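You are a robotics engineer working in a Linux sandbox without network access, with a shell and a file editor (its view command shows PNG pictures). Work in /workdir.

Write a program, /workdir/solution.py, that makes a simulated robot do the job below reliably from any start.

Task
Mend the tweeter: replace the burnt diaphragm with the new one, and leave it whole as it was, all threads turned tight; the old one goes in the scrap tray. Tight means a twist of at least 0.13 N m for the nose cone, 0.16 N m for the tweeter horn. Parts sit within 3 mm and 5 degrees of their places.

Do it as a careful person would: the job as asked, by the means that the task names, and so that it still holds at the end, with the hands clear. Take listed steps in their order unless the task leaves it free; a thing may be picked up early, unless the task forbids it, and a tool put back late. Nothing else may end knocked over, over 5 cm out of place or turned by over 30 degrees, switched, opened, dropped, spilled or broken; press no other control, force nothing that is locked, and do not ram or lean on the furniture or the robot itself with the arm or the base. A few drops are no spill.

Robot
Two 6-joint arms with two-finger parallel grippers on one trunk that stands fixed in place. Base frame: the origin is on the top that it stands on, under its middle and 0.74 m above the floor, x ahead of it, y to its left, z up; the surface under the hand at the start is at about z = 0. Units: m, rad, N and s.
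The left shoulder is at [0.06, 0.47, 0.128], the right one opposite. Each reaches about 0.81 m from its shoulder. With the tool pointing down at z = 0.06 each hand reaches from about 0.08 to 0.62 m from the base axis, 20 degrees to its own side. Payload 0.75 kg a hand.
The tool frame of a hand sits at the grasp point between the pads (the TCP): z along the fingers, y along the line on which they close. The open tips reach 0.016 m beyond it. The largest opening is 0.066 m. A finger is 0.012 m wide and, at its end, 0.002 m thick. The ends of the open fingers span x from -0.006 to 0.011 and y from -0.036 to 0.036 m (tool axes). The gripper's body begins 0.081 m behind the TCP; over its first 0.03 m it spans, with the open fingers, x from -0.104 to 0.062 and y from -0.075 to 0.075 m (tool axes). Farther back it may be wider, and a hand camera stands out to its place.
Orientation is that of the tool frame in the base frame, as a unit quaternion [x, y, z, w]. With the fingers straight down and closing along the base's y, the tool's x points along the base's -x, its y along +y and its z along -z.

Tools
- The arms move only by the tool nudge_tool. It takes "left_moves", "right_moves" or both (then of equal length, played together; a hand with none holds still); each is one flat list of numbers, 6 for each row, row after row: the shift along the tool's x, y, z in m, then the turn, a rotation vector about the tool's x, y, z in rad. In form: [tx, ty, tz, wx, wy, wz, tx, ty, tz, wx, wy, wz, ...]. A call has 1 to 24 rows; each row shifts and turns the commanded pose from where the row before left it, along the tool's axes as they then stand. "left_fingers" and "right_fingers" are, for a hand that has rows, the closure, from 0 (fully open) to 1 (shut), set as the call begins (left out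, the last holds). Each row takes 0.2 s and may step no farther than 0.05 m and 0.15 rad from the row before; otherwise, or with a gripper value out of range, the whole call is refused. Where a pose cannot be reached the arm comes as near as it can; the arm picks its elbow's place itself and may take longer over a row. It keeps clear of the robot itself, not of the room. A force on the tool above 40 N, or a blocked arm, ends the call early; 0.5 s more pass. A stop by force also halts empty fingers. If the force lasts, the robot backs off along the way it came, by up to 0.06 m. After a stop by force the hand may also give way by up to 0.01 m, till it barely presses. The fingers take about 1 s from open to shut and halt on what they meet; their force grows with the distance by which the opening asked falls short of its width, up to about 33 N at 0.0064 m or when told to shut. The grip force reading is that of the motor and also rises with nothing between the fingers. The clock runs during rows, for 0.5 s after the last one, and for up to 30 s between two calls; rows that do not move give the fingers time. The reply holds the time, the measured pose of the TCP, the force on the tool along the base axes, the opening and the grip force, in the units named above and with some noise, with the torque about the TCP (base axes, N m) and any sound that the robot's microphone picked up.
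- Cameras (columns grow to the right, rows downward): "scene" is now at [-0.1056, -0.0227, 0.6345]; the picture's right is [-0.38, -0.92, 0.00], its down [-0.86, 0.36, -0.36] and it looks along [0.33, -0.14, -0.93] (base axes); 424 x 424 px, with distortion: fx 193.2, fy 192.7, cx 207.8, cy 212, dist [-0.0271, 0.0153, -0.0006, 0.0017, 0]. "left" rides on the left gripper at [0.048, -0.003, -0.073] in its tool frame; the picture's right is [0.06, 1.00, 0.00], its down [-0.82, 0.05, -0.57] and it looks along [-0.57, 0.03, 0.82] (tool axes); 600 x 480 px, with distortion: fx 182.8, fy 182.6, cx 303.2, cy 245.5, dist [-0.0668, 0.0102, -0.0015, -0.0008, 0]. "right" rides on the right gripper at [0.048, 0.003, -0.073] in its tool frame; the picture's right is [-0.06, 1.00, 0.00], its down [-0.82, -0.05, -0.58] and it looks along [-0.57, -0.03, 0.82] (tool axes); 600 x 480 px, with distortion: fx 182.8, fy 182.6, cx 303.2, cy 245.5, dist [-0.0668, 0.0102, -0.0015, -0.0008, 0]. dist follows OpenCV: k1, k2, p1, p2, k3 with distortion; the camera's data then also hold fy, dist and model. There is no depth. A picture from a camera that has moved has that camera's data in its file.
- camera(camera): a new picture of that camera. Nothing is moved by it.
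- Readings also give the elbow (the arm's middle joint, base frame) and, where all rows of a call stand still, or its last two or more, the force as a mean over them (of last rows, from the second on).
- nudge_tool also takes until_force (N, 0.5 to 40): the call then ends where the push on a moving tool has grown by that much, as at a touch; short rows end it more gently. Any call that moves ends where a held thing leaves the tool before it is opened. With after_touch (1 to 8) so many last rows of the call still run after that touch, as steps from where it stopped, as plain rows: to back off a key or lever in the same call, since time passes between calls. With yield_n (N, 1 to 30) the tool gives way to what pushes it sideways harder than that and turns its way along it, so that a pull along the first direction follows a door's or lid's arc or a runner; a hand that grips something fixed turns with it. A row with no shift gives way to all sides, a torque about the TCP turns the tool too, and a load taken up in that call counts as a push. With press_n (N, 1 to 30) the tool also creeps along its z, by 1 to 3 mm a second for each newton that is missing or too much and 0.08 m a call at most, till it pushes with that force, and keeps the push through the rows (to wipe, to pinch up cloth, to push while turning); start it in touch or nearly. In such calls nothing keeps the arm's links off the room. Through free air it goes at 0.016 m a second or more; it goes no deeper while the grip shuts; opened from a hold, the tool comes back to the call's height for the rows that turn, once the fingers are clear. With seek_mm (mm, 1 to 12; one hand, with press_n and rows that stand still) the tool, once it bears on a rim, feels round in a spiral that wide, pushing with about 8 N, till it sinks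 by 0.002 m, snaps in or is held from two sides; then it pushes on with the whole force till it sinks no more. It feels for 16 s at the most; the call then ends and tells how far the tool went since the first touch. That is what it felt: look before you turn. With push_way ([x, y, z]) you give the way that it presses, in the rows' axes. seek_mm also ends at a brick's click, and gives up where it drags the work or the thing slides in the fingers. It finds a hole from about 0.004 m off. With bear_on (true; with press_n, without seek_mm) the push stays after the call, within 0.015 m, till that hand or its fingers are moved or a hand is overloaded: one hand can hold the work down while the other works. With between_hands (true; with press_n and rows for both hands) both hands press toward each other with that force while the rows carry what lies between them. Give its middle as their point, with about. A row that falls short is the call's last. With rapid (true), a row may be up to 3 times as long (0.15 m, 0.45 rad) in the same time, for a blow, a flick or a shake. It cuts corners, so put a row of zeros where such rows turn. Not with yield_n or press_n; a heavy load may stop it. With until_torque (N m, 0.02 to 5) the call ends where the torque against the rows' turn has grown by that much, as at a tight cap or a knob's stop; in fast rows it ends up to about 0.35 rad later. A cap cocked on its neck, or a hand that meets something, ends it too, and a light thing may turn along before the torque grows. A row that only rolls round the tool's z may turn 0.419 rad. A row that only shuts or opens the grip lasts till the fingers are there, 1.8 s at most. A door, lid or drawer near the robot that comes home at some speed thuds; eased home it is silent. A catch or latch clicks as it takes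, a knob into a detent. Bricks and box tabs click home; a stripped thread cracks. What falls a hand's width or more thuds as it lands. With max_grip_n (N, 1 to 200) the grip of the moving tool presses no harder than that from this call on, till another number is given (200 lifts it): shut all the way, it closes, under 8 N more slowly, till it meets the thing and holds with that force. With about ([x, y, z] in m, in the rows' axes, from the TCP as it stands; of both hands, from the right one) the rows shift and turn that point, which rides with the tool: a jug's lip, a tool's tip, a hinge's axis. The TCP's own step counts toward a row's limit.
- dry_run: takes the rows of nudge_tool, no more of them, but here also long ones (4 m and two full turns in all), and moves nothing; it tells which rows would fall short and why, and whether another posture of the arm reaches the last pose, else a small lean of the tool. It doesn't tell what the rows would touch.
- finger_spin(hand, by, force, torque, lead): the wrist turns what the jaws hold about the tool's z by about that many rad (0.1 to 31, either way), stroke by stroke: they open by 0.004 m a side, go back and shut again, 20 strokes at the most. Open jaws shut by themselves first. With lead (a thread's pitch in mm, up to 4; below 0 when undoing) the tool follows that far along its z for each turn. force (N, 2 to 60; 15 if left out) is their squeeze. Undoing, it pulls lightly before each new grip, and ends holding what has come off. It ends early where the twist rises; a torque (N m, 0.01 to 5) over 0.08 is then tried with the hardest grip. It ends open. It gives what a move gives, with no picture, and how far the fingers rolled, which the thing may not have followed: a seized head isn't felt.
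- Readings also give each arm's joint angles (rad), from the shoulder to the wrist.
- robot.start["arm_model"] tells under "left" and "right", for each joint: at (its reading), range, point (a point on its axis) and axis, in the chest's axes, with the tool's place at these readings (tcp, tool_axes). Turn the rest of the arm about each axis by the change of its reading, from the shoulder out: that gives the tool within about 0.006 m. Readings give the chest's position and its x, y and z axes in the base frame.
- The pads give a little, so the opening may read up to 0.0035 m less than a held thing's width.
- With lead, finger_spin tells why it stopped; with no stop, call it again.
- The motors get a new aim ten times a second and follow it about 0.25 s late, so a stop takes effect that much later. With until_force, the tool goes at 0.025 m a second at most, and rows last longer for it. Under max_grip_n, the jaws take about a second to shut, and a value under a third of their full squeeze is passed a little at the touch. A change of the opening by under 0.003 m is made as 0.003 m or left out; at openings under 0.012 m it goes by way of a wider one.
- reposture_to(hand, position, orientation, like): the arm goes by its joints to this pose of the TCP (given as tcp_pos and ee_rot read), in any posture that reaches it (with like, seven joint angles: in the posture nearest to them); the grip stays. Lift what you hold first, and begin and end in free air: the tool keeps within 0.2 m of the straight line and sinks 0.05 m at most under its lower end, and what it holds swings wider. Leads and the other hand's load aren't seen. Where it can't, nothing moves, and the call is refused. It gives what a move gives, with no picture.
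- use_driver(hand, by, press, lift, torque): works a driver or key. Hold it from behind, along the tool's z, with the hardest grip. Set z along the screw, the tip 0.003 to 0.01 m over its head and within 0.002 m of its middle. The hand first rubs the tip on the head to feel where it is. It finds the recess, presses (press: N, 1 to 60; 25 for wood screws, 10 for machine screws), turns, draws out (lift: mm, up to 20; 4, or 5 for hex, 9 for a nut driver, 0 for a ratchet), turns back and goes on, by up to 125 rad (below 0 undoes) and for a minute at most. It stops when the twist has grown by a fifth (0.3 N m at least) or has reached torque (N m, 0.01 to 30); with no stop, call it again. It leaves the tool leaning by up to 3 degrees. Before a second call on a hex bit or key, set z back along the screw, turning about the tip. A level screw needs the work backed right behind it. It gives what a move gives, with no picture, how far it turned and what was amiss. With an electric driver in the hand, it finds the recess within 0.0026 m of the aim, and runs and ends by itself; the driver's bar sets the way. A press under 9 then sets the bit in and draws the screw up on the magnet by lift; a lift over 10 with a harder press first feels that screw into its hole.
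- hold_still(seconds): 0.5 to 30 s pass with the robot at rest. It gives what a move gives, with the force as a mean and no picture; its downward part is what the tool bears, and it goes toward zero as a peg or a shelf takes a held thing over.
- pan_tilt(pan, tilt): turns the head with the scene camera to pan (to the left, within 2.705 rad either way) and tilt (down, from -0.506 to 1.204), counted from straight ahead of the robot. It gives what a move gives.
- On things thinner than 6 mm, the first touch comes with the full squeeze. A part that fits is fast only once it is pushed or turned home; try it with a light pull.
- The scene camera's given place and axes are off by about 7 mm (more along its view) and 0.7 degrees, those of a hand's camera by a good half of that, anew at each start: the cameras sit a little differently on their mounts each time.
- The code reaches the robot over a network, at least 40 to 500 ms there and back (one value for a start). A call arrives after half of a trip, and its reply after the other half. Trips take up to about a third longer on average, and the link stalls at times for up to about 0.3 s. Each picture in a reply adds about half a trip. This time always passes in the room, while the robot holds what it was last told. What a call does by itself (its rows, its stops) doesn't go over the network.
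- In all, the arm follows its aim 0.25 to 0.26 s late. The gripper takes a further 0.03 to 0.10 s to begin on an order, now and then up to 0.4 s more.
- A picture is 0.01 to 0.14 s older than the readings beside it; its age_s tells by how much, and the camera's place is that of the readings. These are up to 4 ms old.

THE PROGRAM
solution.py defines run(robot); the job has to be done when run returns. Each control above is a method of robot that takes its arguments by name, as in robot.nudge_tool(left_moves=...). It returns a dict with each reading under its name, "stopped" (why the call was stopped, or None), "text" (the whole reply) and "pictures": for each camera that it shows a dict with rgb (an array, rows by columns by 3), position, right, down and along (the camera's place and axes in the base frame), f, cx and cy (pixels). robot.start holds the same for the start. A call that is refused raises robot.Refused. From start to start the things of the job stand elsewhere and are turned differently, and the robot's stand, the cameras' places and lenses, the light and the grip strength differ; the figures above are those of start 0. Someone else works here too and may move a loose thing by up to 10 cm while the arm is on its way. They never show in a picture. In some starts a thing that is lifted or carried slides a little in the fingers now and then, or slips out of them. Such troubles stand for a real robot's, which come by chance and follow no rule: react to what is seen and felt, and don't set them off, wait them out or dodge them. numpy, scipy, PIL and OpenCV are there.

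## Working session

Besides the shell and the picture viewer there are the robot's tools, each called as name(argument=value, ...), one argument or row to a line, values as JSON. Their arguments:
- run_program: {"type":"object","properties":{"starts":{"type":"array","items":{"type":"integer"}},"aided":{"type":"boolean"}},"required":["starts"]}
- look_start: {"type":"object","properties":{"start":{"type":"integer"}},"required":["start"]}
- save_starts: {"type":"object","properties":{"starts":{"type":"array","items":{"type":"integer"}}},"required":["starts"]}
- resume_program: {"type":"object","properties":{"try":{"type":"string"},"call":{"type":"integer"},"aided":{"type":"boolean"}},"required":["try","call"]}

Start 0 reads:
t: 0.0
left_tcp_pos: [0.2878, -0.0007, 0.217]
left_ee_rot: [0.004, 1.0, 0.011, -0.005]
left_contact_force: [-1.4, 1.9, -1.0]
left_wrist_torque: [0.02, 0.01, 0.02]
left_gripper_width: 0.066
left_gripper_force: 0.0
left_joint angles: [1.121, 0.756, 0.0, 0.435, 0.002, 1.976, 1.112]
left_elbow: [0.168, 0.2459, 0.305]
right_tcp_pos: [0.2659, -0.3665, 0.2739]
right_ee_rot: [-0.001, 1.0, -0.004, -0.007]
right_contact_force: [1.1, 0.5, -0.9]
right_wrist_torque: [0.0, 0.01, 0.01]
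right_gripper_width: 0.066
right_gripper_force: 0.0
right_joint angles: [0.468, -0.403, 0.0, 1.819, 0.0, 1.742, 0.464]
right_elbow: [0.0039, -0.498, 0.427]
chest position: [-0.0, -0.0001, 0.1279]
chest axes: [[1.0, 0.0004, 0.0], [-0.0004, 1.0, 0.0], [0.0, 0.0, 1.0]]
head pan, tilt: [-0.396, 1.201]
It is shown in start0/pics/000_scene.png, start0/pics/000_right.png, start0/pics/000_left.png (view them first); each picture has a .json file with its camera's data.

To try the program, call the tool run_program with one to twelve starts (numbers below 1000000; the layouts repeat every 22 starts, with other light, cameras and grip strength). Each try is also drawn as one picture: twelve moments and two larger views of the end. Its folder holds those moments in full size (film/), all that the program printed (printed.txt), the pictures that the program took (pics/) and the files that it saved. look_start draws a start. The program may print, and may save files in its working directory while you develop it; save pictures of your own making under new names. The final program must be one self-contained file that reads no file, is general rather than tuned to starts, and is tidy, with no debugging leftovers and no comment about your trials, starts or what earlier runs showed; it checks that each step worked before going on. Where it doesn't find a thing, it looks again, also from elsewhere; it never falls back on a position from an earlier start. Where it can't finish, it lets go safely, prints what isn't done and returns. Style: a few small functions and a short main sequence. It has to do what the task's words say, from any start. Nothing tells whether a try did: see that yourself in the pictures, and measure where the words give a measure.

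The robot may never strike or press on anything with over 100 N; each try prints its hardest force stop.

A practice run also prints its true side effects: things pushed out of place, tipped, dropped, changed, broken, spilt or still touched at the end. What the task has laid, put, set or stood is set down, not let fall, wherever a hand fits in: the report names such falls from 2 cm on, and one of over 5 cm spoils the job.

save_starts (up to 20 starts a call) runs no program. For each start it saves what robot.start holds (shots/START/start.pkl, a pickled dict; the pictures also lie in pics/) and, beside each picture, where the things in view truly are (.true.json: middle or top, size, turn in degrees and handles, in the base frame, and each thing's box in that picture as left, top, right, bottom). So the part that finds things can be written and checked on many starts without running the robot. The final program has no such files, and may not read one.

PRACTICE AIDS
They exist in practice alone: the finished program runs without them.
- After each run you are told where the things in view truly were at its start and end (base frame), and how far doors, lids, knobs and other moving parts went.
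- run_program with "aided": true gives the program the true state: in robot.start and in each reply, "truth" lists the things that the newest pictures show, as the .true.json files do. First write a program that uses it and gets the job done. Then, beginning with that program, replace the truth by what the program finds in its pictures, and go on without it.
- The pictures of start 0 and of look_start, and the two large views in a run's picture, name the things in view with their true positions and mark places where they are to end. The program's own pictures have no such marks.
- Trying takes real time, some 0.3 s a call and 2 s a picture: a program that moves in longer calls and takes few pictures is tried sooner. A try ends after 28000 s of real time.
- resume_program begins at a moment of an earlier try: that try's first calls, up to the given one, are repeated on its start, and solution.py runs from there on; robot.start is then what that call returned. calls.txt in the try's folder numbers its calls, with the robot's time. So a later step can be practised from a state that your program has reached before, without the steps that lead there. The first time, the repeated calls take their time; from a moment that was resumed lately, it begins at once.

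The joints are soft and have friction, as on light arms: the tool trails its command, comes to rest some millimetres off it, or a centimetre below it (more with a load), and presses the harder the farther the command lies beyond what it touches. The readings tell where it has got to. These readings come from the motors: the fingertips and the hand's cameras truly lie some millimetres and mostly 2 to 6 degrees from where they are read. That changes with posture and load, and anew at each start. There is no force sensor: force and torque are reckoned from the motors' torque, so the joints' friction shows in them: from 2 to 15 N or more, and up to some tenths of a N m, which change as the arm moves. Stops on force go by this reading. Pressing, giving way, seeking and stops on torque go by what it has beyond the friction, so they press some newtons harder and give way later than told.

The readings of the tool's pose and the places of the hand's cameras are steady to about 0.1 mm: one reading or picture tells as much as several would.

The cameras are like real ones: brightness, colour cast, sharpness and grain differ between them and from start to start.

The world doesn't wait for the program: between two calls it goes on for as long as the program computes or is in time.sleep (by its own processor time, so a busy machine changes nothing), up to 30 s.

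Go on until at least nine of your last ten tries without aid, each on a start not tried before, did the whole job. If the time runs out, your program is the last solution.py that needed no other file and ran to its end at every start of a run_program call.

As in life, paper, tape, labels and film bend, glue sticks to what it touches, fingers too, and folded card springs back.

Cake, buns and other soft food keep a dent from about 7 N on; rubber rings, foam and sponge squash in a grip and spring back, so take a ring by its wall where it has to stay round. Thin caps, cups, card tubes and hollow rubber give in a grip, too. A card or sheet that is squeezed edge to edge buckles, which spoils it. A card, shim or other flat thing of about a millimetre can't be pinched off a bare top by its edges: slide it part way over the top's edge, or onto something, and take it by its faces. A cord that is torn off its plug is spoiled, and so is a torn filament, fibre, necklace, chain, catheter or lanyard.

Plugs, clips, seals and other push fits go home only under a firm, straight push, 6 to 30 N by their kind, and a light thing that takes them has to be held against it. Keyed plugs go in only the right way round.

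```bash
cd /workdir; ls -laR . | head -50; cat start0/pics/*.json; nproc; free -g; python3 -V; python3 -c "import cv2, scipy, numpy; print(cv2.__version__, scipy.__version__, numpy.__version__)"; pip list 2>/dev/null
```

```text
.:
total 16
drwxr-xr-x  4 agent agent 4096 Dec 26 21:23 .
drwxr-xr-x 22 root  root  4096 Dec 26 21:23 ..
drwxr-xr-x  2 agent agent 4096 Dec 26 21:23 pics
drwxr-xr-x  3 agent agent 4096 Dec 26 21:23 start0

./pics:
total 8
drwxr-xr-x 2 agent agent 4096 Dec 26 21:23 .
drwxr-xr-x 4 agent agent 4096 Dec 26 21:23 ..

./start0:
total 12
drwxr-xr-x 3 agent agent 4096 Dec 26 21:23 .
drwxr-xr-x 4 agent agent 4096 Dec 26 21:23 ..
drwxr-xr-x 2 agent agent 4096 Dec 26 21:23 pics

./start0/pics:
total 1076
drwxr-xr-x 2 agent agent   4096 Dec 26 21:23 .
drwxr-xr-x 3 agent agent   4096 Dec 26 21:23 ..
-rw-r--r-- 1 agent agent    279 Jan  1  1970 000_left.json
-rw-r--r-- 1 agent agent 438919 Jan  1  1970 000_left.png
-rw-r--r-- 1 agent agent    279 Jan  1  1970 000_right.json
-rw-r--r-- 1 agent agent 356958 Jan  1  1970 000_right.png
-rw-r--r-- 1 agent agent    278 Jan  1  1970 000_scene.json
-rw-r--r-- 1 agent agent 275504 Jan  1  1970 000_scene.png
{"position": [0.2403, -0.0051, 0.2905], "right": [-0.0513, 0.9984, 0.0214], "down": [0.8233, 0.0303, 0.5668], "along": [0.5652, 0.0467, -0.8236], "f": 182.8, "cx": 303.2, "cy": 245.5, "fy": 182.6, "dist": [-0.0668, 0.0102, -0.0015, -0.0008, 0], "model": "radial", "age_s": 0.102}{"position": [0.2195, -0.3629, 0.3471], "right": [0.0585, 0.9982, -0.0086], "down": [0.8242, -0.0435, 0.5648], "along": [0.5634, -0.04, -0.8252], "f": 182.8, "cx": 303.2, "cy": 245.5, "fy": 182.6, "dist": [-0.0668, 0.0102, -0.0015, -0.0008, 0], "model": "radial", "age_s": 0.125}{"position": [-0.1056, -0.0227, 0.6345], "right": [-0.3848, -0.923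, 0.0], "down": [-0.8603, 0.3587, -0.3624], "along": [0.3345, -0.1394, -0.932], "f": 193.2, "cx": 207.8, "cy": 212.0, "fy": 192.7, "dist": [-0.0271, 0.0153, -0.0006, 0.0017, 0], "model": "radial", "age_s": 0.093}2
               total        used        free      shared  buff/cache   available
Mem:               3           0           3           0           0           3
Swap:              0           0           0
Python 3.13.15
4.12.0 1.16.1 2.3.5
```

View /workdir/start0/pics/000_scene.png

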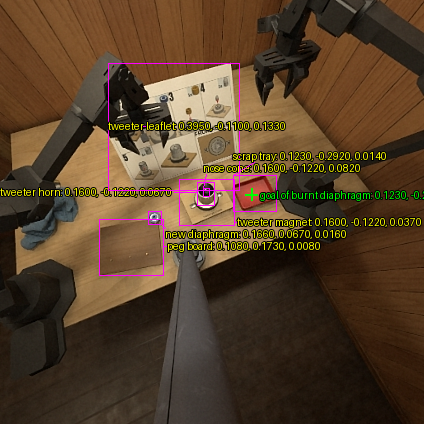

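View /workdir/start0/pics/000_right.png

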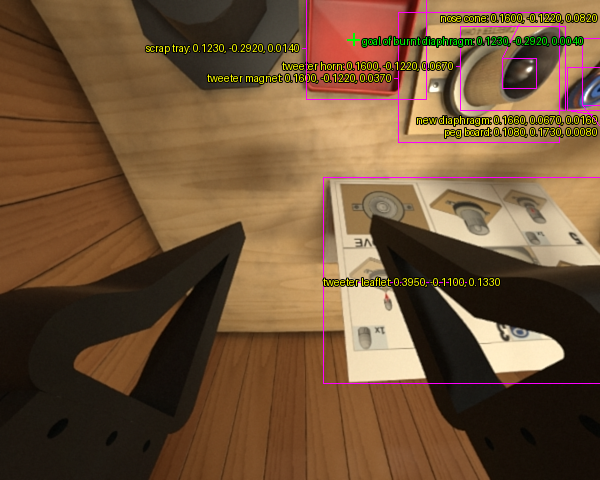

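View /workdir/start0/pics/000_left.png

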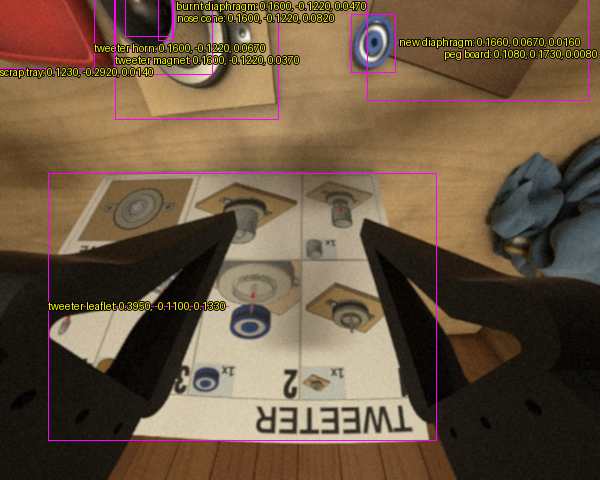

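save_starts(
  starts=[0,1,2,3,4,5,6,7,8,9,10,11,12,13,14,15,16,17,18,19],
)

```text
shots/0: start.pkl, pics/000_scene.true.json, pics/000_right.true.json, pics/000_left.true.json
shots/1: start.pkl, pics/000_scene.true.json, pics/000_right.true.json, pics/000_left.true.json
shots/2: start.pkl, pics/000_scene.true.json, pics/000_right.true.json, pics/000_left.true.json
shots/3: start.pkl, pics/000_scene.true.json, pics/000_right.true.json, pics/000_left.true.json
shots/4: start.pkl, pics/000_scene.true.json, pics/000_right.true.json, pics/000_left.true.json
shots/5: start.pkl, pics/000_scene.true.json, pics/000_right.true.json, pics/000_left.true.json
shots/6: start.pkl, pics/000_scene.true.json, pics/000_right.true.json, pics/000_left.true.json
shots/7: start.pkl, pics/000_scene.true.json, pics/000_right.true.json, pics/000_left.true.json
shots/8: start.pkl, pics/000_scene.true.json, pics/000_right.true.json, pics/000_left.true.json
shots/9: start.pkl, pics/000_scene.true.json, pics/000_right.true.json, pics/000_left.true.json
shots/10: start.pkl, pics/000_scene.true.json, pics/000_right.true.json, pics/000_left.true.json
shots/11: start.pkl, pics/000_scene.true.json, pics/000_right.true.json, pics/000_left.true.json
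shots/12: start.pkl, pics/000_scene.true.json, pics/000_right.true.json, pics/000_left.true.json
shots/13: start.pkl, pics/000_scene.true.json, pics/000_right.true.json, pics/000_left.true.json
shots/14: start.pkl, pics/000_scene.true.json, pics/000_right.true.json, pics/000_left.true.json
shots/15: start.pkl, pics/000_scene.true.json, pics/000_right.true.json, pics/000_left.true.json
shots/16: start.pkl, pics/000_scene.true.json, pics/000_right.true.json, pics/000_left.true.json
shots/17: start.pkl, pics/000_scene.true.json, pics/000_right.true.json, pics/000_left.true.json
shots/18: start.pkl, pics/000_scene.true.json, pics/000_right.true.json, pics/000_left.true.json
shots/19: start.pkl, pics/000_scene.true.json, pics/000_right.true.json, pics/000_left.true.json
```

look_start(
  start=1,
)

```text
t: 0.0
left_tcp_pos: [0.2875, 0.016, 0.2179]
left_ee_rot: [0.003, 1.0, 0.01, -0.004]
left_contact_force: [-0.3, -0.3, -0.2]
left_wrist_torque: [-0.03, 0.01, 0.02]
left_gripper_width: 0.066
left_gripper_force: 0.0
left_joint angles: [1.107, 0.623, 0.0, 0.677, 0.0, 1.864, 1.098]
left_elbow: [0.1599, 0.2699, 0.337]
right_tcp_pos: [0.3679, -0.4091, 0.3033]
right_ee_rot: [-0.002, 1.0, -0.003, -0.009]
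right_contact_force: [0.1, -0.2, -0.3]
right_wrist_torque: [-0.03, 0.02, -0.01]
right_gripper_width: 0.066
right_gripper_force: 0.1
right_joint angles: [0.195, -0.112, 0.0, 1.447, -0.002, 1.826, 0.19]
right_elbow: [0.0851, -0.4649, 0.4331]
chest position: [0.0002, -0.0001, 0.128]
chest axes: [[1.0, 0.0004, 0.0], [-0.0004, 1.0, 0.0], [0.0, 0.0, 1.0]]
head pan, tilt: [-0.269, 1.152]
pictures: runs/002_start1/pics/000_scene.png, runs/002_start1/pics/000_right.png, runs/002_start1/pics/000_left.png
```

```bash
cd /workdir; cat shots/0/pics/000_scene.true.json; echo; cat shots/0/pics/000_left.true.json; echo; ls shots/0 shots/0/pics; python3 -c "
import pickle
d=pickle.load(open('shots/0/start.pkl','rb'))
for k,v in d.items():
    if k=='pictures':
        for c,p in v.items(): print(c,{a:(b if a!='rgb' else b.shape) for a,b in p.items()})
    else: print(k,repr(v))
"
```

```text
{"time_s": 0.0, "things": [{"name": "tweeter magnet", "centre": [0.16, -0.122, 0.037], "size": [0.16, 0.125, 0.074], "yaw": -87.0, "tilt": 0, "foot_top_z": [0.0, 0.074], "box": [179, 179, 234, 225]}, {"name": "new diaphragm", "centre": [0.166, 0.067, 0.016], "size": [0.04, 0.04, 0.015], "yaw": 160.0, "tilt": 0, "foot_top_z": [0.008, 0.023], "box": [148, 211, 161, 224]}, {"name": "nose cone", "centre": [0.16, -0.122, 0.082], "size": [0.02, 0.02, 0.032], "yaw": -87.0, "tilt": 0, "foot_top_z": [0.066, 0.098], "box": [203, 188, 209, 196]}, {"name": "tweeter horn", "centre": [0.16, -0.122, 0.067], "size": [0.056, 0.056, 0.054], "yaw": -87.0, "tilt": 0, "foot_top_z": [0.04, 0.094], "box": [197, 182, 214, 205]}, {"name": "burnt diaphragm", "centre": [0.16, -0.122, 0.047], "size": [0.04, 0.04, 0.015], "yaw": -87.0, "tilt": 0, "foot_top_z": [0.04, 0.055]}, {"name": "scrap", "top": [0.123, -0.292, 0.004], "size":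 [0.124, 0.094], "yaw": -93.0}, {"name": "tweeter leaflet", "centre": [0.395, -0.11, 0.133], "size": [0.42, 0.193, 0.265], "yaw": -91.0, "tilt": 0, "foot_top_z": [0.0, 0.265], "box": [108, 63, 239, 190]}, {"name": "scrap tray", "centre": [0.123, -0.292, 0.014], "size": [0.13, 0.1, 0.028], "yaw": -93.0, "tilt": 0, "foot_top_z": [0.0, 0.028], "box": [233, 175, 276, 211]}, {"name": "peg board", "centre": [0.108, 0.173, 0.008], "size": [0.2, 0.16, 0.015], "yaw": -102.0, "tilt": 0, "foot_top_z": [0.0, 0.015], "box": [99, 219, 163, 275]}]}
{"time_s": 0.0, "things": [{"name": "tweeter magnet", "centre": [0.16, -0.122, 0.037], "size": [0.16, 0.125, 0.074], "yaw": -87.0, "tilt": 0, "foot_top_z": [0.0, 0.074], "box": [115, -4, 278, 119]}, {"name": "new diaphragm", "centre": [0.166, 0.067, 0.016], "size": [0.04, 0.04, 0.015], "yaw": 160.0, "tilt": 0, "foot_top_z": [0.008, 0.023], "box": [351, 14, 395, 72]}, {"name": "nose cone", "centre": [0.16, -0.122, 0.082], "size": [0.02, 0.02, 0.032], "yaw": -87.0, "tilt": 0, "foot_top_z": [0.066, 0.098], "box": [125, -2, 173, 36]}, {"name": "tweeter horn", "centre": [0.16, -0.122, 0.067], "size": [0.056, 0.056, 0.054], "yaw": -87.0, "tilt": 0, "foot_top_z": [0.04, 0.094], "box": [94, -4, 212, 74]}, {"name": "burnt diaphragm", "centre": [0.16, -0.122, 0.047], "size": [0.04, 0.04, 0.015], "yaw": -87.0, "tilt": 0, "foot_top_z": [0.04, 0.055], "box": [158, -2, 172, 40]}, {"name": "scrap", "top": [0.123, -0.292, 0.004], "size": [0.124, 0.094], "yaw": -93.0}, {"name": "tweeter leaflet", "centre": [0.395, -0.11, 0.133], "size": [0.42, 0.193, 0.265], "yaw": -91.0, "tilt": 0, "foot_top_z": [0.0, 0.265], "box": [48, 173, 436, 440]}, {"name": "scrap tray", "centre": [0.123, -0.292, 0.014], "size": [0.13, 0.1, 0.028], "yaw": -93.0, "tilt": 0, "foot_top_z":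 [0.0, 0.028], "box": [-31, -22, 114, 68]}, {"name": "peg board", "centre": [0.108, 0.173, 0.008], "size": [0.2, 0.16, 0.015], "yaw": -102.0, "tilt": 0, "foot_top_z": [0.0, 0.015], "box": [367, -11, 588, 100]}]}
shots/0:
pics
start.pkl

shots/0/pics:
000_left.json
000_left.png
000_left.true.json
000_right.json
000_right.png
000_right.true.json
000_scene.json
000_scene.png
000_scene.true.json
stopped None
text 't: 0.0\nleft_tcp_pos: [0.2878, -0.0007, 0.217]\nleft_ee_rot: [0.004, 1.0, 0.011, -0.005]\nleft_contact_force: [-1.4, 1.9, -1.0]\nleft_wrist_torque: [0.02, 0.01, 0.02]\nleft_gripper_width: 0.066\nleft_gripper_force: 0.0\nleft_joint angles: [1.121, 0.756, 0.0, 0.435, 0.002, 1.976, 1.112]\nleft_elbow: [0.168, 0.2459, 0.305]\nright_tcp_pos: [0.2659, -0.3665, 0.2739]\nright_ee_rot: [-0.001, 1.0, -0.004, -0.007]\nright_contact_force: [1.1, 0.5, -0.9]\nright_wrist_torque: [0.0, 0.01, 0.01]\nright_gripper_width: 0.066\nright_gripper_force: 0.0\nright_joint angles: [0.468, -0.403, 0.0, 1.819, 0.0, 1.742, 0.464]\nright_elbow: [0.0039, -0.498, 0.427]\nchest position: [-0.0, -0.0001, 0.1279]\nchest axes: [[1.0, 0.0004, 0.0], [-0.0004, 1.0, 0.0], [0.0, 0.0, 1.0]]\nhead pan, tilt: [-0.396, 1.201]'
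t 0.0
left_tcp_pos [0.2878, -0.0007, 0.217]
left_ee_rot [0.004, 1.0, 0.011, -0.005]
left_contact_force [-1.4, 1.9, -1.0]
left_wrist_torque [0.02, 0.01, 0.02]
left_gripper_width 0.066
left_gripper_force 0.0
left_joint angles [1.121, 0.756, 0.0, 0.435, 0.002, 1.976, 1.112]
left_elbow [0.168, 0.2459, 0.305]
right_tcp_pos [0.2659, -0.3665, 0.2739]
right_ee_rot [-0.001, 1.0, -0.004, -0.007]
right_contact_force [1.1, 0.5, -0.9]
right_wrist_torque [0.0, 0.01, 0.01]
right_gripper_width 0.066
right_gripper_force 0.0
right_joint angles [0.468, -0.403, 0.0, 1.819, 0.0, 1.742, 0.464]
right_elbow [0.0039, -0.498, 0.427]
chest position [-0.0, -0.0001, 0.1279]
chest axes [[1.0, 0.0004, 0.0], [-0.0004, 1.0, 0.0], [0.0, 0.0, 1.0]]
head pan, tilt [-0.396, 1.201]
scene {'position': array([-0.1056, -0.0227,  0.6345]), 'right': array([-0.3848, -0.923 ,  0.    ]), 'down': array([-0.8603,  0.3587, -0.3624]), 'along': array([ 0.3345, -0.1394, -0.932 ]), 'f': 193.2, 'cx': 207.8, 'cy': 212.0, 'fy': 192.7, 'dist': array([-0.0271,  0.0153, -0.0006,  0.0017,  0.    ]), 'model': 'radial', 'age_s': 0.093, 'rgb': (424, 424, 3)}
right {'position': array([ 0.2195, -0.3629,  0.3471]), 'right': array([ 0.0585,  0.9982, -0.0086]), 'down': array([ 0.8242, -0.0435,  0.5648]), 'along': array([ 0.5634, -0.04  , -0.8252]), 'f': 182.8, 'cx': 303.2, 'cy': 245.5, 'fy': 182.6, 'dist': array([-0.0668,  0.0102, -0.0015, -0.0008,  0.    ]), 'model': 'radial', 'age_s': 0.125, 'rgb': (480, 600, 3)}
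left {'position': array([ 0.2403, -0.0051,  0.2905]), 'right': array([-0.0513,  0.9984,  0.0214]), 'down': array([0.8233, 0.0303, 0.5668]), 'along': array([ 0.5652,  0.0467, -0.8236]), 'f': 182.8, 'cx': 303.2, 'cy': 245.5, 'fy': 182.6, 'dist': array([-0.0668,  0.0102, -0.0015, -0.0008,  0.    ]), 'model': 'radial', 'age_s': 0.102, 'rgb': (480, 600, 3)}
arm_model {'left': {'at': [1.1198, 0.7559, 0.0, 0.43459, 0.00105, 1.97501, 1.1116], 'range': [[-3.05433, 3.05433], [-1.81514, 1.22173], [0.0, 0.0], [0.03491, 3.10669], [-3.05433, 3.05433], [-1.8326, 2.19911], [-3.05433, 3.05433]], 'point': [[0.06, 0.47, -0.048], [0.06, 0.47, 0.0], [0.06, 0.47, 0.0], [0.1686, 0.2458, 0.1775], [0.2495, 0.0786, 0.2517], [0.29, -0.005, 0.2888], [0.2888, -0.0027, 0.1841]], 'axis': [[0.0, 0.0, -1.0], [0.9001, 0.4358, 0.0], [0.0, 0.0, 0.0], [0.9001, 0.4358, 0.0], [-0.4047, 0.8358, -0.3711], [0.9002, 0.4354, -0.001], [0.0114, -0.0212, 0.9997]], 'slides': [False, False, False, False, False, False, False], 'tcp': [0.2878, -0.0007, 0.0891], 'tool_axes': [[-0.9999, 0.0079, 0.0108], [0.0081, 0.9997, 0.0211], [-0.0106, 0.0212, -0.9997]]}, 'right': {'at': [0.46688, -0.40352, 0.0, 1.81916, -0.00017, 1.74149, 0.46426], 'range': [[-3.05433, 3.05433], [-1.81514, 1.22173], [0.0, 0.0], [0.03491, 3.10669], [-3.05433, 3.05433], [-1.8326, 2.19911], [-3.05433, 3.05433]], 'point': [[0.06, -0.47, -0.048], [0.06, -0.47, 0.0], [0.06, -0.47, 0.0], [0.0037, -0.4984, 0.2993], [0.1802, -0.4094, 0.3302], [0.2684, -0.3649, 0.3457], [0.2669, -0.3657, 0.2409]], 'axis': [[0.0, 0.0, 1.0], [-0.4502, 0.8929, 0.0], [0.0, 0.0, 0.0], [-0.4502, 0.8929, 0.0], [0.8822, 0.4448, 0.1545], [-0.4501, 0.893, -0.0002], [-0.0139, -0.0072, -0.9999]], 'slides': [False, False, False, False, False, False, False], 'tcp': [0.2657, -0.3664, 0.1459],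 'tool_axes': [[-0.9999, -0.0018, 0.0131], [-0.0019, 1.0, -0.0072], [-0.0131, -0.0072, -0.9999]]}}
```

save_starts(
  starts=[20,21,22,23],
)

```text
shots/20: start.pkl, pics/000_scene.true.json, pics/000_right.true.json, pics/000_left.true.json
shots/21: start.pkl, pics/000_scene.true.json, pics/000_right.true.json, pics/000_left.true.json
shots/22: start.pkl, pics/000_scene.true.json, pics/000_right.true.json, pics/000_left.true.json
shots/23: start.pkl, pics/000_scene.true.json, pics/000_right.true.json, pics/000_left.true.json
```

```bash
cd /workdir; python3 -c "
import json,pickle
for s in range(24):
    T={}
    for c in ('scene','left','right'):
        for t in json.load(open(f'shots/{s}/pics/000_{c}.true.json'))['things']: T[t['name']]=t
    d=pickle.load(open(f'shots/{s}/start.pkl','rb'))
    print(s, d['left_tcp_pos'], d['right_tcp_pos'], d['head pan, tilt'])
    for n,t in T.items():
        print('   ',n,t.get('centre',t.get('top')),t['size'],t['yaw'],t.get('foot_top_z'))
"
python3 -c "
import cv2,numpy as np
for k in range(2):
  ims=[cv2.imread(f'/workdir/shots/{s}/pics/000_scene.png') for s in range(12*k,12*k+12)]
  cv2.imwrite(f'/workdir/pics/scenes{k}.png',np.vstack([np.hstack(ims[i*4:i*4+4]) for i in range(3)]))
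"
```

```text
0 [0.2878, -0.0007, 0.217] [0.2659, -0.3665, 0.2739] [-0.396, 1.201]
    tweeter magnet [0.16, -0.122, 0.037] [0.16, 0.125, 0.074] -87.0 [0.0, 0.074]
    new diaphragm [0.166, 0.067, 0.016] [0.04, 0.04, 0.015] 160.0 [0.008, 0.023]
    nose cone [0.16, -0.122, 0.082] [0.02, 0.02, 0.032] -87.0 [0.066, 0.098]
    tweeter horn [0.16, -0.122, 0.067] [0.056, 0.056, 0.054] -87.0 [0.04, 0.094]
    burnt diaphragm [0.16, -0.122, 0.047] [0.04, 0.04, 0.015] -87.0 [0.04, 0.055]
    scrap [0.123, -0.292, 0.004] [0.124, 0.094] -93.0 None
    tweeter leaflet [0.395, -0.11, 0.133] [0.42, 0.193, 0.265] -91.0 [0.0, 0.265]
    scrap tray [0.123, -0.292, 0.014] [0.13, 0.1, 0.028] -93.0 [0.0, 0.028]
    peg board [0.108, 0.173, 0.008] [0.2, 0.16, 0.015] -102.0 [0.0, 0.015]
1 [0.2875, 0.016, 0.2179] [0.3679, -0.4091, 0.3033] [-0.269, 1.152]
    tweeter magnet [0.163, -0.052, 0.037] [0.16, 0.125, 0.074] -88.0 [0.0, 0.074]
    new diaphragm [0.089, 0.118, 0.016] [0.04, 0.04, 0.015] 59.0 [0.008, 0.023]
    brass bush [0.163, -0.052, 0.06] [0.016, 0.016, 0.011] -88.0 [0.055, 0.066]
    nose cone [0.163, -0.052, 0.082] [0.02, 0.02, 0.032] -88.0 [0.066, 0.098]
    tweeter horn [0.163, -0.052, 0.067] [0.056, 0.056, 0.054] -88.0 [0.04, 0.094]
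    burnt diaphragm [0.163, -0.052, 0.047] [0.04, 0.04, 0.015] -88.0 [0.04, 0.055]
    scrap [0.18, -0.279, 0.004] [0.124, 0.094] -121.0 None
    tweeter leaflet [0.393, -0.022, 0.133] [0.42, 0.193, 0.265] -83.0 [0.0, 0.265]
    peg board [0.171, 0.165, 0.008] [0.2, 0.16, 0.015] -94.0 [0.0, 0.015]
    scrap tray [0.18, -0.279, 0.014] [0.13, 0.1, 0.028] -121.0 [0.0, 0.028]Traceback (most recent call last):
  File "<string>", line 10, in <module>
    print('   ',n,t.get('centre',t.get('top')),t['size'],t['yaw'],t.get('foot_top_z'))
                                               ~^^^^^^^^
KeyError: 'size'
```

View /workdir/pics/scenes0.png

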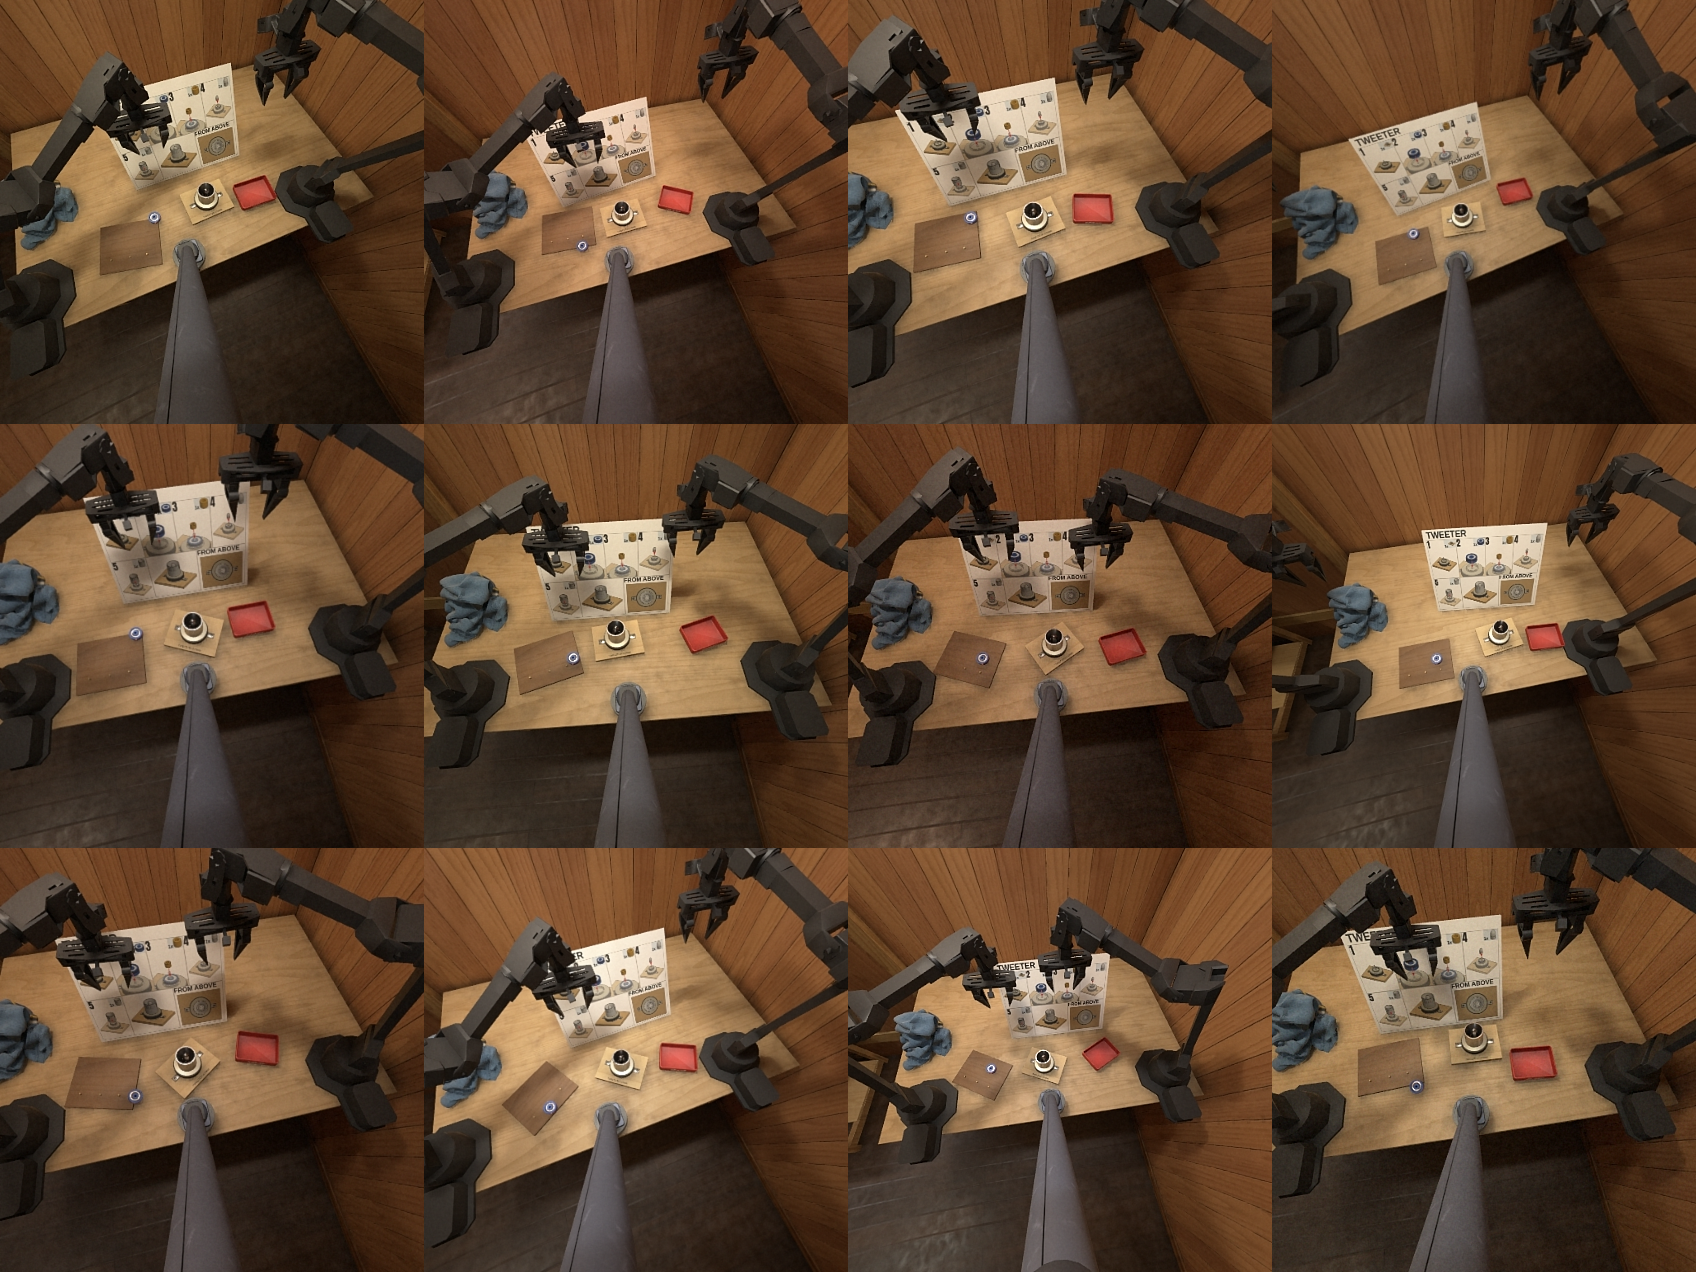

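```bash
cd /workdir; python3 -c "
import json,pickle
for s in range(24):
    T={}
    for c in ('scene','left','right'):
        for t in json.load(open(f'shots/{s}/pics/000_{c}.true.json'))['things']: T[t['name']]=t
    d=pickle.load(open(f'shots/{s}/start.pkl','rb'))
    print(s, d['left_tcp_pos'], d['right_tcp_pos'], d['head pan, tilt'], [round(d['pictures'][c]['f']) for c in ('scene','left','right')], d['pictures']['scene']['position'])
    print('   ', '; '.join(f\"{n[:9]} {t.get('centre',t.get('top'))} {t.get('yaw')}\" for n,t in sorted(T.items()) if n in ('tweeter magnet','new diaphragm','scrap tray','peg board','tweeter leaflet')))
    for n,t in T.items():
        if n not in ('tweeter magnet','new diaphragm','scrap tray','peg board','tweeter leaflet','scrap','nose cone','tweeter horn','burnt diaphragm','brass bush'): print('      ',t)
"

```

```text
0 [0.2878, -0.0007, 0.217] [0.2659, -0.3665, 0.2739] [-0.396, 1.201] [193, 183, 183] [-0.1056 -0.0227  0.6345]
    new diaph [0.166, 0.067, 0.016] 160.0; peg board [0.108, 0.173, 0.008] -102.0; scrap tra [0.123, -0.292, 0.014] -93.0; tweeter l [0.395, -0.11, 0.133] -91.0; tweeter m [0.16, -0.122, 0.037] -87.0
1 [0.2875, 0.016, 0.2179] [0.3679, -0.4091, 0.3033] [-0.269, 1.152] [171, 183, 183] [-0.0995 -0.0167  0.6375]
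    new diaph [0.089, 0.118, 0.016] 59.0; peg board [0.171, 0.165, 0.008] -94.0; scrap tra [0.18, -0.279, 0.014] -121.0; tweeter l [0.393, -0.022, 0.133] -83.0; tweeter m [0.163, -0.052, 0.037] -88.0
       {'name': 'blue t-shirt', 'centre': [0.367, 0.428, 0.044], 'corners': [[0.22, 0.493, 0.007], [0.267, 0.344, 0.002], [0.443, 0.365, 0.061], [0.438, 0.518, 0.003]], 'top_z': 0.144, 'own_corners': [[0.359, 0.522, 0.003], [0.386, 0.418, 0.002], [0.239, 0.509, 0.012], [0.427, 0.497, 0.001]], 'lies_open': 0.12, 'neck': [0.336, 0.318, 0.005]}
2 [0.3373, 0.1047, 0.2548] [0.324, -0.2648, 0.2874] [-0.3, 1.155] [206, 183, 183] [-0.1003 -0.0185  0.6372]
    new diaph [0.219, 0.165, 0.016] 16.0; peg board [0.171, 0.253, 0.008] -94.0; scrap tra [0.136, -0.223, 0.014] -108.0; tweeter l [0.388, 0.024, 0.133] -89.0; tweeter m [0.151, -0.031, 0.037] -84.0
3 [0.3949, 0.4694, 0.2023] [0.3161, -0.4153, 0.3364] [-0.393, 1.134] [174, 183, 183] [-0.1007 -0.0246  0.6386]
    new diaph [0.174, 0.121, 0.016] 0.0; scrap tra [0.202, -0.316, 0.014] -97.0; tweeter m [0.165, -0.072, 0.037] -102.0
       {'name': 'blue t-shirt', 'centre': [0.368, 0.428, 0.044], 'corners': [[0.22, 0.493, 0.007], [0.267, 0.344, 0.002], [0.443, 0.365, 0.061], [0.439, 0.518, 0.003]], 'top_z': 0.144, 'own_corners': [[0.36, 0.522, 0.003], [0.386, 0.418, 0.002], [0.239, 0.509, 0.012], [0.427, 0.497, 0.001]], 'lies_open': 0.12, 'neck': [0.336, 0.318, 0.005]}
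4 [0.3404, 0.093, 0.2178] [0.3046, -0.1801, 0.2846] [-0.173, 1.201] [215, 183, 183] [-0.102  -0.0101  0.6346]
    new diaph [0.177, 0.165, 0.016] 24.0; peg board [0.102, 0.25, 0.008] -90.0; scrap tra [0.16, -0.193, 0.014] -89.0; tweeter l [0.391, -0.008, 0.133] -90.0; tweeter m [0.15, -0.012, 0.037] -115.0
5 [0.3227, 0.1422, 0.2183] [0.3711, -0.19, 0.2193] [-0.082, 1.112] [213, 183, 183] [-0.0943 -0.0054  0.6401]
    new diaph [0.145, 0.167, 0.016] -131.0; peg board [0.147, 0.253, 0.008] -74.0; scrap tra [0.201, -0.264, 0.014] -74.0; tweeter l [0.394, 0.043, 0.133] -89.0; tweeter m [0.203, 0.024, 0.037] -83.0
       {'name': 'blue t-shirt', 'centre': [0.368, 0.528, 0.044], 'corners': [[0.22, 0.593, 0.007], [0.267, 0.444, 0.002], [0.443, 0.465, 0.061], [0.439, 0.618, 0.003]], 'top_z': 0.144, 'own_corners': [[0.36, 0.622, 0.003], [0.386, 0.518, 0.002], [0.239, 0.609, 0.012], [0.427, 0.597, 0.001]], 'lies_open': 0.12, 'neck': [0.336, 0.418, 0.005]}
6 [0.3352, 0.1114, 0.2609] [0.3149, -0.1583, 0.2193] [-0.11, 1.122] [203, 183, 183] [-0.0953 -0.0072  0.6394]
    new diaph [0.144, 0.213, 0.016] 18.0; peg board [0.155, 0.259, 0.008] -110.0; scrap tra [0.139, -0.251, 0.014] -79.0; tweeter l [0.403, 0.022, 0.133] -93.0; tweeter m [0.162, -0.026, 0.037] -60.0
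7 [0.3947, 0.4714, 0.2023] [0.3942, -0.4694, 0.2017] [-0.187, 1.161] [168, 183, 183] [-0.099  -0.0115  0.6369]
    new diaph [0.104, 0.121, 0.016] -163.0; scrap tra [0.115, -0.304, 0.014] -94.0; tweeter l [0.392, -0.12, 0.133] -97.0; tweeter m [0.152, -0.129, 0.037] -82.0
       {'name': 'blue t-shirt', 'centre': [0.368, 0.428, 0.044], 'corners': [[0.22, 0.493, 0.007], [0.267, 0.344, 0.002], [0.443, 0.365, 0.061], [0.439, 0.518, 0.003]], 'top_z': 0.144, 'own_corners': [[0.36, 0.522, 0.003], [0.386, 0.418, 0.002], [0.239, 0.509, 0.012], [0.427, 0.497, 0.001]], 'lies_open': 0.12, 'neck': [0.336, 0.318, 0.005]}
8 [0.3263, 0.135, 0.219] [0.3245, -0.1382, 0.2489] [-0.216, 1.155] [217, 183, 183] [-0.0989 -0.0134  0.6373]
    new diaph [0.096, 0.162, 0.014] -38.0; peg board [0.162, 0.252, 0.008] -104.0; scrap tra [0.169, -0.228, 0.014] -110.0; tweeter l [0.393, 0.044, 0.133] -91.0; tweeter m [0.156, -0.005, 0.037] -54.0
       {'name': 'blue t-shirt', 'centre': [0.368, 0.528, 0.044], 'corners': [[0.22, 0.593, 0.007], [0.267, 0.444, 0.002], [0.443, 0.465, 0.061], [0.439, 0.618, 0.003]], 'top_z': 0.144, 'own_corners': [[0.36, 0.622, 0.003], [0.386, 0.518, 0.002], [0.239, 0.609, 0.012], [0.427, 0.597, 0.001]], 'lies_open': 0.12, 'neck': [0.336, 0.418, 0.005]}
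9 [0.2878, -0.0018, 0.2174] [0.3603, -0.4059, 0.2913] [-0.361, 1.121] [193, 183, 183] [-0.099  -0.0231  0.6394]
    new diaph [0.102, 0.172, 0.016] -159.0; peg board [0.158, 0.199, 0.008] -57.0; scrap tra [0.123, -0.29, 0.014] -115.0; tweeter l [0.403, -0.141, 0.133] -88.0; tweeter m [0.157, -0.09, 0.037] -126.0
10 [0.3267, 0.1332, 0.2185] [0.3385, -0.0969, 0.2509] [-0.148, 1.169] [165, 183, 183] [-0.0978 -0.0092  0.633 ]
    new diaph [0.172, 0.23, 0.016] 23.0; peg board [0.16, 0.269, 0.008] -120.0; scrap tra [0.175, -0.236, 0.014] -62.0; tweeter l [0.404, -0.069, 0.133] -91.0; tweeter m [0.16, 0.009, 0.037] -116.0
       {'name': 'blue t-shirt', 'centre': [0.367, 0.528, 0.044], 'corners': [[0.22, 0.593, 0.007], [0.267, 0.444, 0.002], [0.443, 0.465, 0.061], [0.438, 0.618, 0.003]], 'top_z': 0.144, 'own_corners': [[0.359, 0.622, 0.003], [0.386, 0.518, 0.002], [0.239, 0.609, 0.012], [0.427, 0.597, 0.001]], 'lies_open': 0.12, 'neck': [0.336, 0.418, 0.005], 'box': [574, 132, 612, 214]}
11 [0.3423, 0.0846, 0.218] [0.2865, -0.2075, 0.2943] [-0.152, 1.164] [216, 183, 183] [-0.0989 -0.0094  0.6367]
    new diaph [0.104, 0.151, 0.013] 0.0; peg board [0.189, 0.236, 0.008] -86.0; scrap tra [0.128, -0.205, 0.014] -94.0; tweeter l [0.405, 0.062, 0.133] -90.0; tweeter m [0.222, -0.039, 0.037] -91.0
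12 [0.3466, 0.0603, 0.217] [0.3491, -0.2288, 0.2193] [-0.075, 1.201] [186, 183, 183] [-0.1013 -0.0044  0.6345]
    new diaph [0.11, 0.165, 0.016] -104.0; peg board [0.137, 0.219, 0.008] -104.0; scrap tra [0.193, -0.241, 0.014] -90.0; tweeter l [0.406, 0.006, 0.133] -90.0; tweeter m [0.227, -0.036, 0.037] -89.0
13 [0.3495, 0.0427, 0.217] [0.2984, -0.3367, 0.3143] [-0.255, 1.091] [225, 183, 183] [-0.0947 -0.017   0.6414]
    new diaph [0.103, 0.13, 0.016] -36.0; peg board [0.161, 0.192, 0.008] -67.0; scrap tra [0.193, -0.274, 0.014] -112.0; tweeter l [0.399, -0.068, 0.133] -91.0; tweeter m [0.16, -0.053, 0.037] -82.0
       {'name': 'blue t-shirt', 'centre': [0.367, 0.428, 0.044], 'corners': [[0.22, 0.493, 0.007], [0.267, 0.344, 0.002], [0.443, 0.365, 0.061], [0.438, 0.518, 0.003]], 'top_z': 0.144, 'own_corners': [[0.359, 0.522, 0.003], [0.386, 0.418, 0.002], [0.239, 0.509, 0.012], [0.427, 0.497, 0.001]], 'lies_open': 0.12, 'neck': [0.336, 0.318, 0.005]}
14 [0.3269, 0.1333, 0.2494] [0.3276, -0.1303, 0.2676] [-0.075, 1.201] [224, 183, 183] [-0.1013 -0.0045  0.6346]
    new diaph [0.157, 0.193, 0.016] 150.0; peg board [0.11, 0.249, 0.008] -96.0; scrap tra [0.21, -0.234, 0.014] -117.0; tweeter l [0.407, -0.035, 0.133] -91.0; tweeter m [0.144, -0.003, 0.037] -109.0
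       {'name': 'blue t-shirt', 'centre': [0.367, 0.528, 0.044], 'corners': [[0.22, 0.593, 0.007], [0.267, 0.444, 0.002], [0.443, 0.465, 0.061], [0.438, 0.618, 0.003]], 'top_z': 0.144, 'own_corners': [[0.359, 0.622, 0.003], [0.386, 0.518, 0.002], [0.239, 0.609, 0.012], [0.427, 0.597, 0.001]], 'lies_open': 0.12, 'neck': [0.336, 0.418, 0.005], 'box': [582, 126, 612, 206]}
15 [0.3293, 0.1282, 0.2418] [0.3127, -0.1652, 0.2859] [-0.07, 1.154] [214, 183, 183] [-0.0975 -0.0044  0.6374]
    new diaph [0.18, 0.228, 0.016] -3.0; peg board [0.15, 0.223, 0.008] -60.0; scrap tra [0.205, -0.218, 0.014] -123.0; tweeter l [0.401, 0.068, 0.133] -91.0; tweeter m [0.139, -0.022, 0.037] -78.0
       {'name': 'blue t-shirt', 'centre': [0.367, 0.528, 0.044], 'corners': [[0.22, 0.593, 0.007], [0.267, 0.444, 0.002], [0.443, 0.465, 0.061], [0.438, 0.618, 0.003]], 'top_z': 0.144, 'own_corners': [[0.359, 0.622, 0.003], [0.386, 0.518, 0.002], [0.239, 0.609, 0.012], [0.427, 0.597, 0.001]], 'lies_open': 0.12, 'neck': [0.336, 0.418, 0.005], 'box': [602, 168, 611, 202]}
16 [0.2877, -0.0029, 0.217] [0.3818, -0.4024, 0.2414] [-0.204, 1.035] [170, 183, 183] [-0.0899 -0.0145  0.6453]
    new diaph [0.139, 0.149, 0.014] 85.0; peg board [0.14, 0.257, 0.008] -82.0; scrap tra [0.14, -0.255, 0.014] -61.0; tweeter l [0.393, -0.021, 0.133] -86.0; tweeter m [0.182, -0.057, 0.037] -83.0
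17 [0.3418, 0.0841, 0.2177] [0.3219, -0.1437, 0.2665] [-0.079, 1.009] [166, 183, 183] [-0.0867 -0.0057  0.6473]
    new diaph [0.092, 0.161, 0.016] -155.0; peg board [0.154, 0.229, 0.008] -106.0; scrap tra [0.154, -0.215, 0.014] -60.0; tweeter l [0.4, -0.004, 0.133] -88.0; tweeter m [0.203, -0.012, 0.037] -100.0
18 [0.3029, 0.1827, 0.2714] [0.3416, -0.0819, 0.2174] [-0.049, 1.14] [175, 183, 183] [-0.0963 -0.0032  0.6382]
    new diaph [0.144, 0.246, 0.016] -102.0; peg board [0.135, 0.246, 0.008] -91.0; scrap tra [0.13, -0.226, 0.014] -69.0; tweeter l [0.402, 0.117, 0.133] -91.0; tweeter m [0.148, 0.011, 0.037] -71.0
       {'name': 'blue t-shirt', 'centre': [0.367, 0.528, 0.044], 'corners': [[0.22, 0.593, 0.007], [0.267, 0.444, 0.002], [0.443, 0.465, 0.061], [0.438, 0.618, 0.003]], 'top_z': 0.144, 'own_corners': [[0.359, 0.622, 0.003], [0.386, 0.518, 0.002], [0.239, 0.609, 0.012], [0.427, 0.597, 0.001]], 'lies_open': 0.12, 'neck': [0.336, 0.418, 0.005], 'box': [602, 135, 612, 162]}
19 [0.279, 0.0744, 0.2655] [0.2916, -0.2008, 0.2937] [-0.117, 1.094] [218, 183, 183] [-0.0931 -0.0079  0.6413]
    new diaph [0.164, 0.153, 0.016] -134.0; peg board [0.166, 0.247, 0.008] -90.0; scrap tra [0.147, -0.22, 0.014] -113.0; tweeter l [0.391, 0.072, 0.133] -92.0; tweeter m [0.18, -0.027, 0.037] -112.0
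20 [0.3374, 0.1056, 0.2546] [0.3234, -0.1398, 0.2606] [-0.12, 1.201] [226, 183, 183] [-0.1016 -0.0071  0.6346]
    new diaph [0.091, 0.226, 0.016] 38.0; peg board [0.159, 0.246, 0.008] -64.0; scrap tra [0.114, -0.241, 0.014] -108.0; tweeter l [0.403, 0.026, 0.133] -93.0; tweeter m [0.164, -0.015, 0.037] -37.0
21 [0.395, 0.4689, 0.2027] [0.3946, -0.4704, 0.2024] [-0.283, 1.175] [226, 183, 183] [-0.1015 -0.017   0.6361]
    new diaph [0.101, 0.094, 0.016] 29.0; peg board [0.157, 0.199, 0.008] -80.0; scrap tra [0.163, -0.326, 0.014] -67.0; tweeter m [0.175, -0.08, 0.037] -92.0
       {'name': 'blue t-shirt', 'centre': [0.368, 0.478, 0.044], 'corners': [[0.22, 0.543, 0.007], [0.267, 0.394, 0.002], [0.443, 0.415, 0.061], [0.439, 0.568, 0.003]], 'top_z': 0.144, 'own_corners': [[0.36, 0.572, 0.003], [0.386, 0.468, 0.002], [0.239, 0.559, 0.012], [0.427, 0.547, 0.001]], 'lies_open': 0.12, 'neck': [0.336, 0.368, 0.005]}
22 [0.3959, 0.4703, 0.2724] [0.3292, -0.3544, 0.2786] [-0.241, 1.201] [171, 183, 183] [-0.1029 -0.0141  0.6345]
    new diaph [0.166, 0.067, 0.016] 160.0; scrap tra [0.123, -0.292, 0.014] -93.0; tweeter l [0.395, -0.11, 0.133] -91.0; tweeter m [0.16, -0.122, 0.037] -87.0
       {'name': 'blue t-shirt', 'centre': [0.367, 0.428, 0.044], 'corners': [[0.22, 0.493, 0.007], [0.267, 0.344, 0.002], [0.443, 0.365, 0.061], [0.438, 0.518, 0.003]], 'top_z': 0.144, 'own_corners': [[0.359, 0.522, 0.003], [0.386, 0.418, 0.002], [0.239, 0.509, 0.012], [0.427, 0.497, 0.001]], 'lies_open': 0.12, 'neck': [0.336, 0.318, 0.005]}
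23 [0.2874, 0.0211, 0.2179] [0.3982, -0.3726, 0.2206] [-0.304, 1.077] [194, 183, 183] [-0.0947 -0.0205  0.6424]
    new diaph [0.089, 0.118, 0.016] 59.0; peg board [0.171, 0.165, 0.008] -94.0; scrap tra [0.18, -0.279, 0.014] -121.0; tweeter l [0.393, -0.023, 0.133] -83.0; tweeter m [0.163, -0.052, 0.037] -88.0
       {'name': 'blue t-shirt', 'centre': [0.368, 0.428, 0.044], 'corners': [[0.22, 0.493, 0.007], [0.267, 0.344, 0.002], [0.443, 0.365, 0.061], [0.439, 0.518, 0.003]], 'top_z': 0.144, 'own_corners': [[0.36, 0.522, 0.003], [0.386, 0.418, 0.002], [0.239, 0.509, 0.012], [0.427, 0.497, 0.001]], 'lies_open': 0.12, 'neck': [0.336, 0.318, 0.005]}
```

View /workdir/runs/002_start1/pics/000_scene.png

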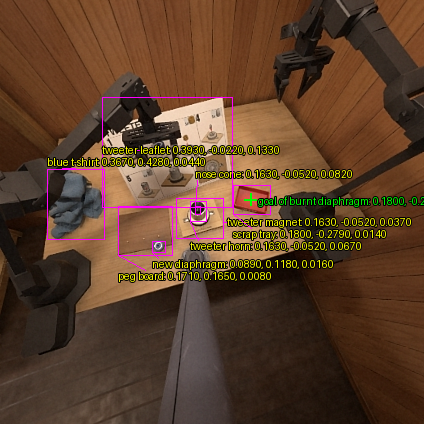

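```bash
cd /workdir; python3 -c "
import cv2,numpy as np
ims=[cv2.rotate(cv2.imread(f'/workdir/shots/{s}/pics/000_{c}.png'),cv2.ROTATE_180) for s,c in [(2,'left'),(18,'left'),(18,'right'),(10,'right'),(14,'right'),(19,'left')]]
cv2.imwrite(f'/workdir/pics/hands.png',np.vstack([np.hstack(ims[i*3:i*3+3]) for i in range(2)]))
im=cv2.imread('/workdir/shots/21/pics/000_scene.png')
cv2.imwrite('/workdir/pics/s21.png',cv2.resize(im,None,fx=3,fy=3,interpolation=cv2.INTER_CUBIC))
"
```

```text
(no output)
```

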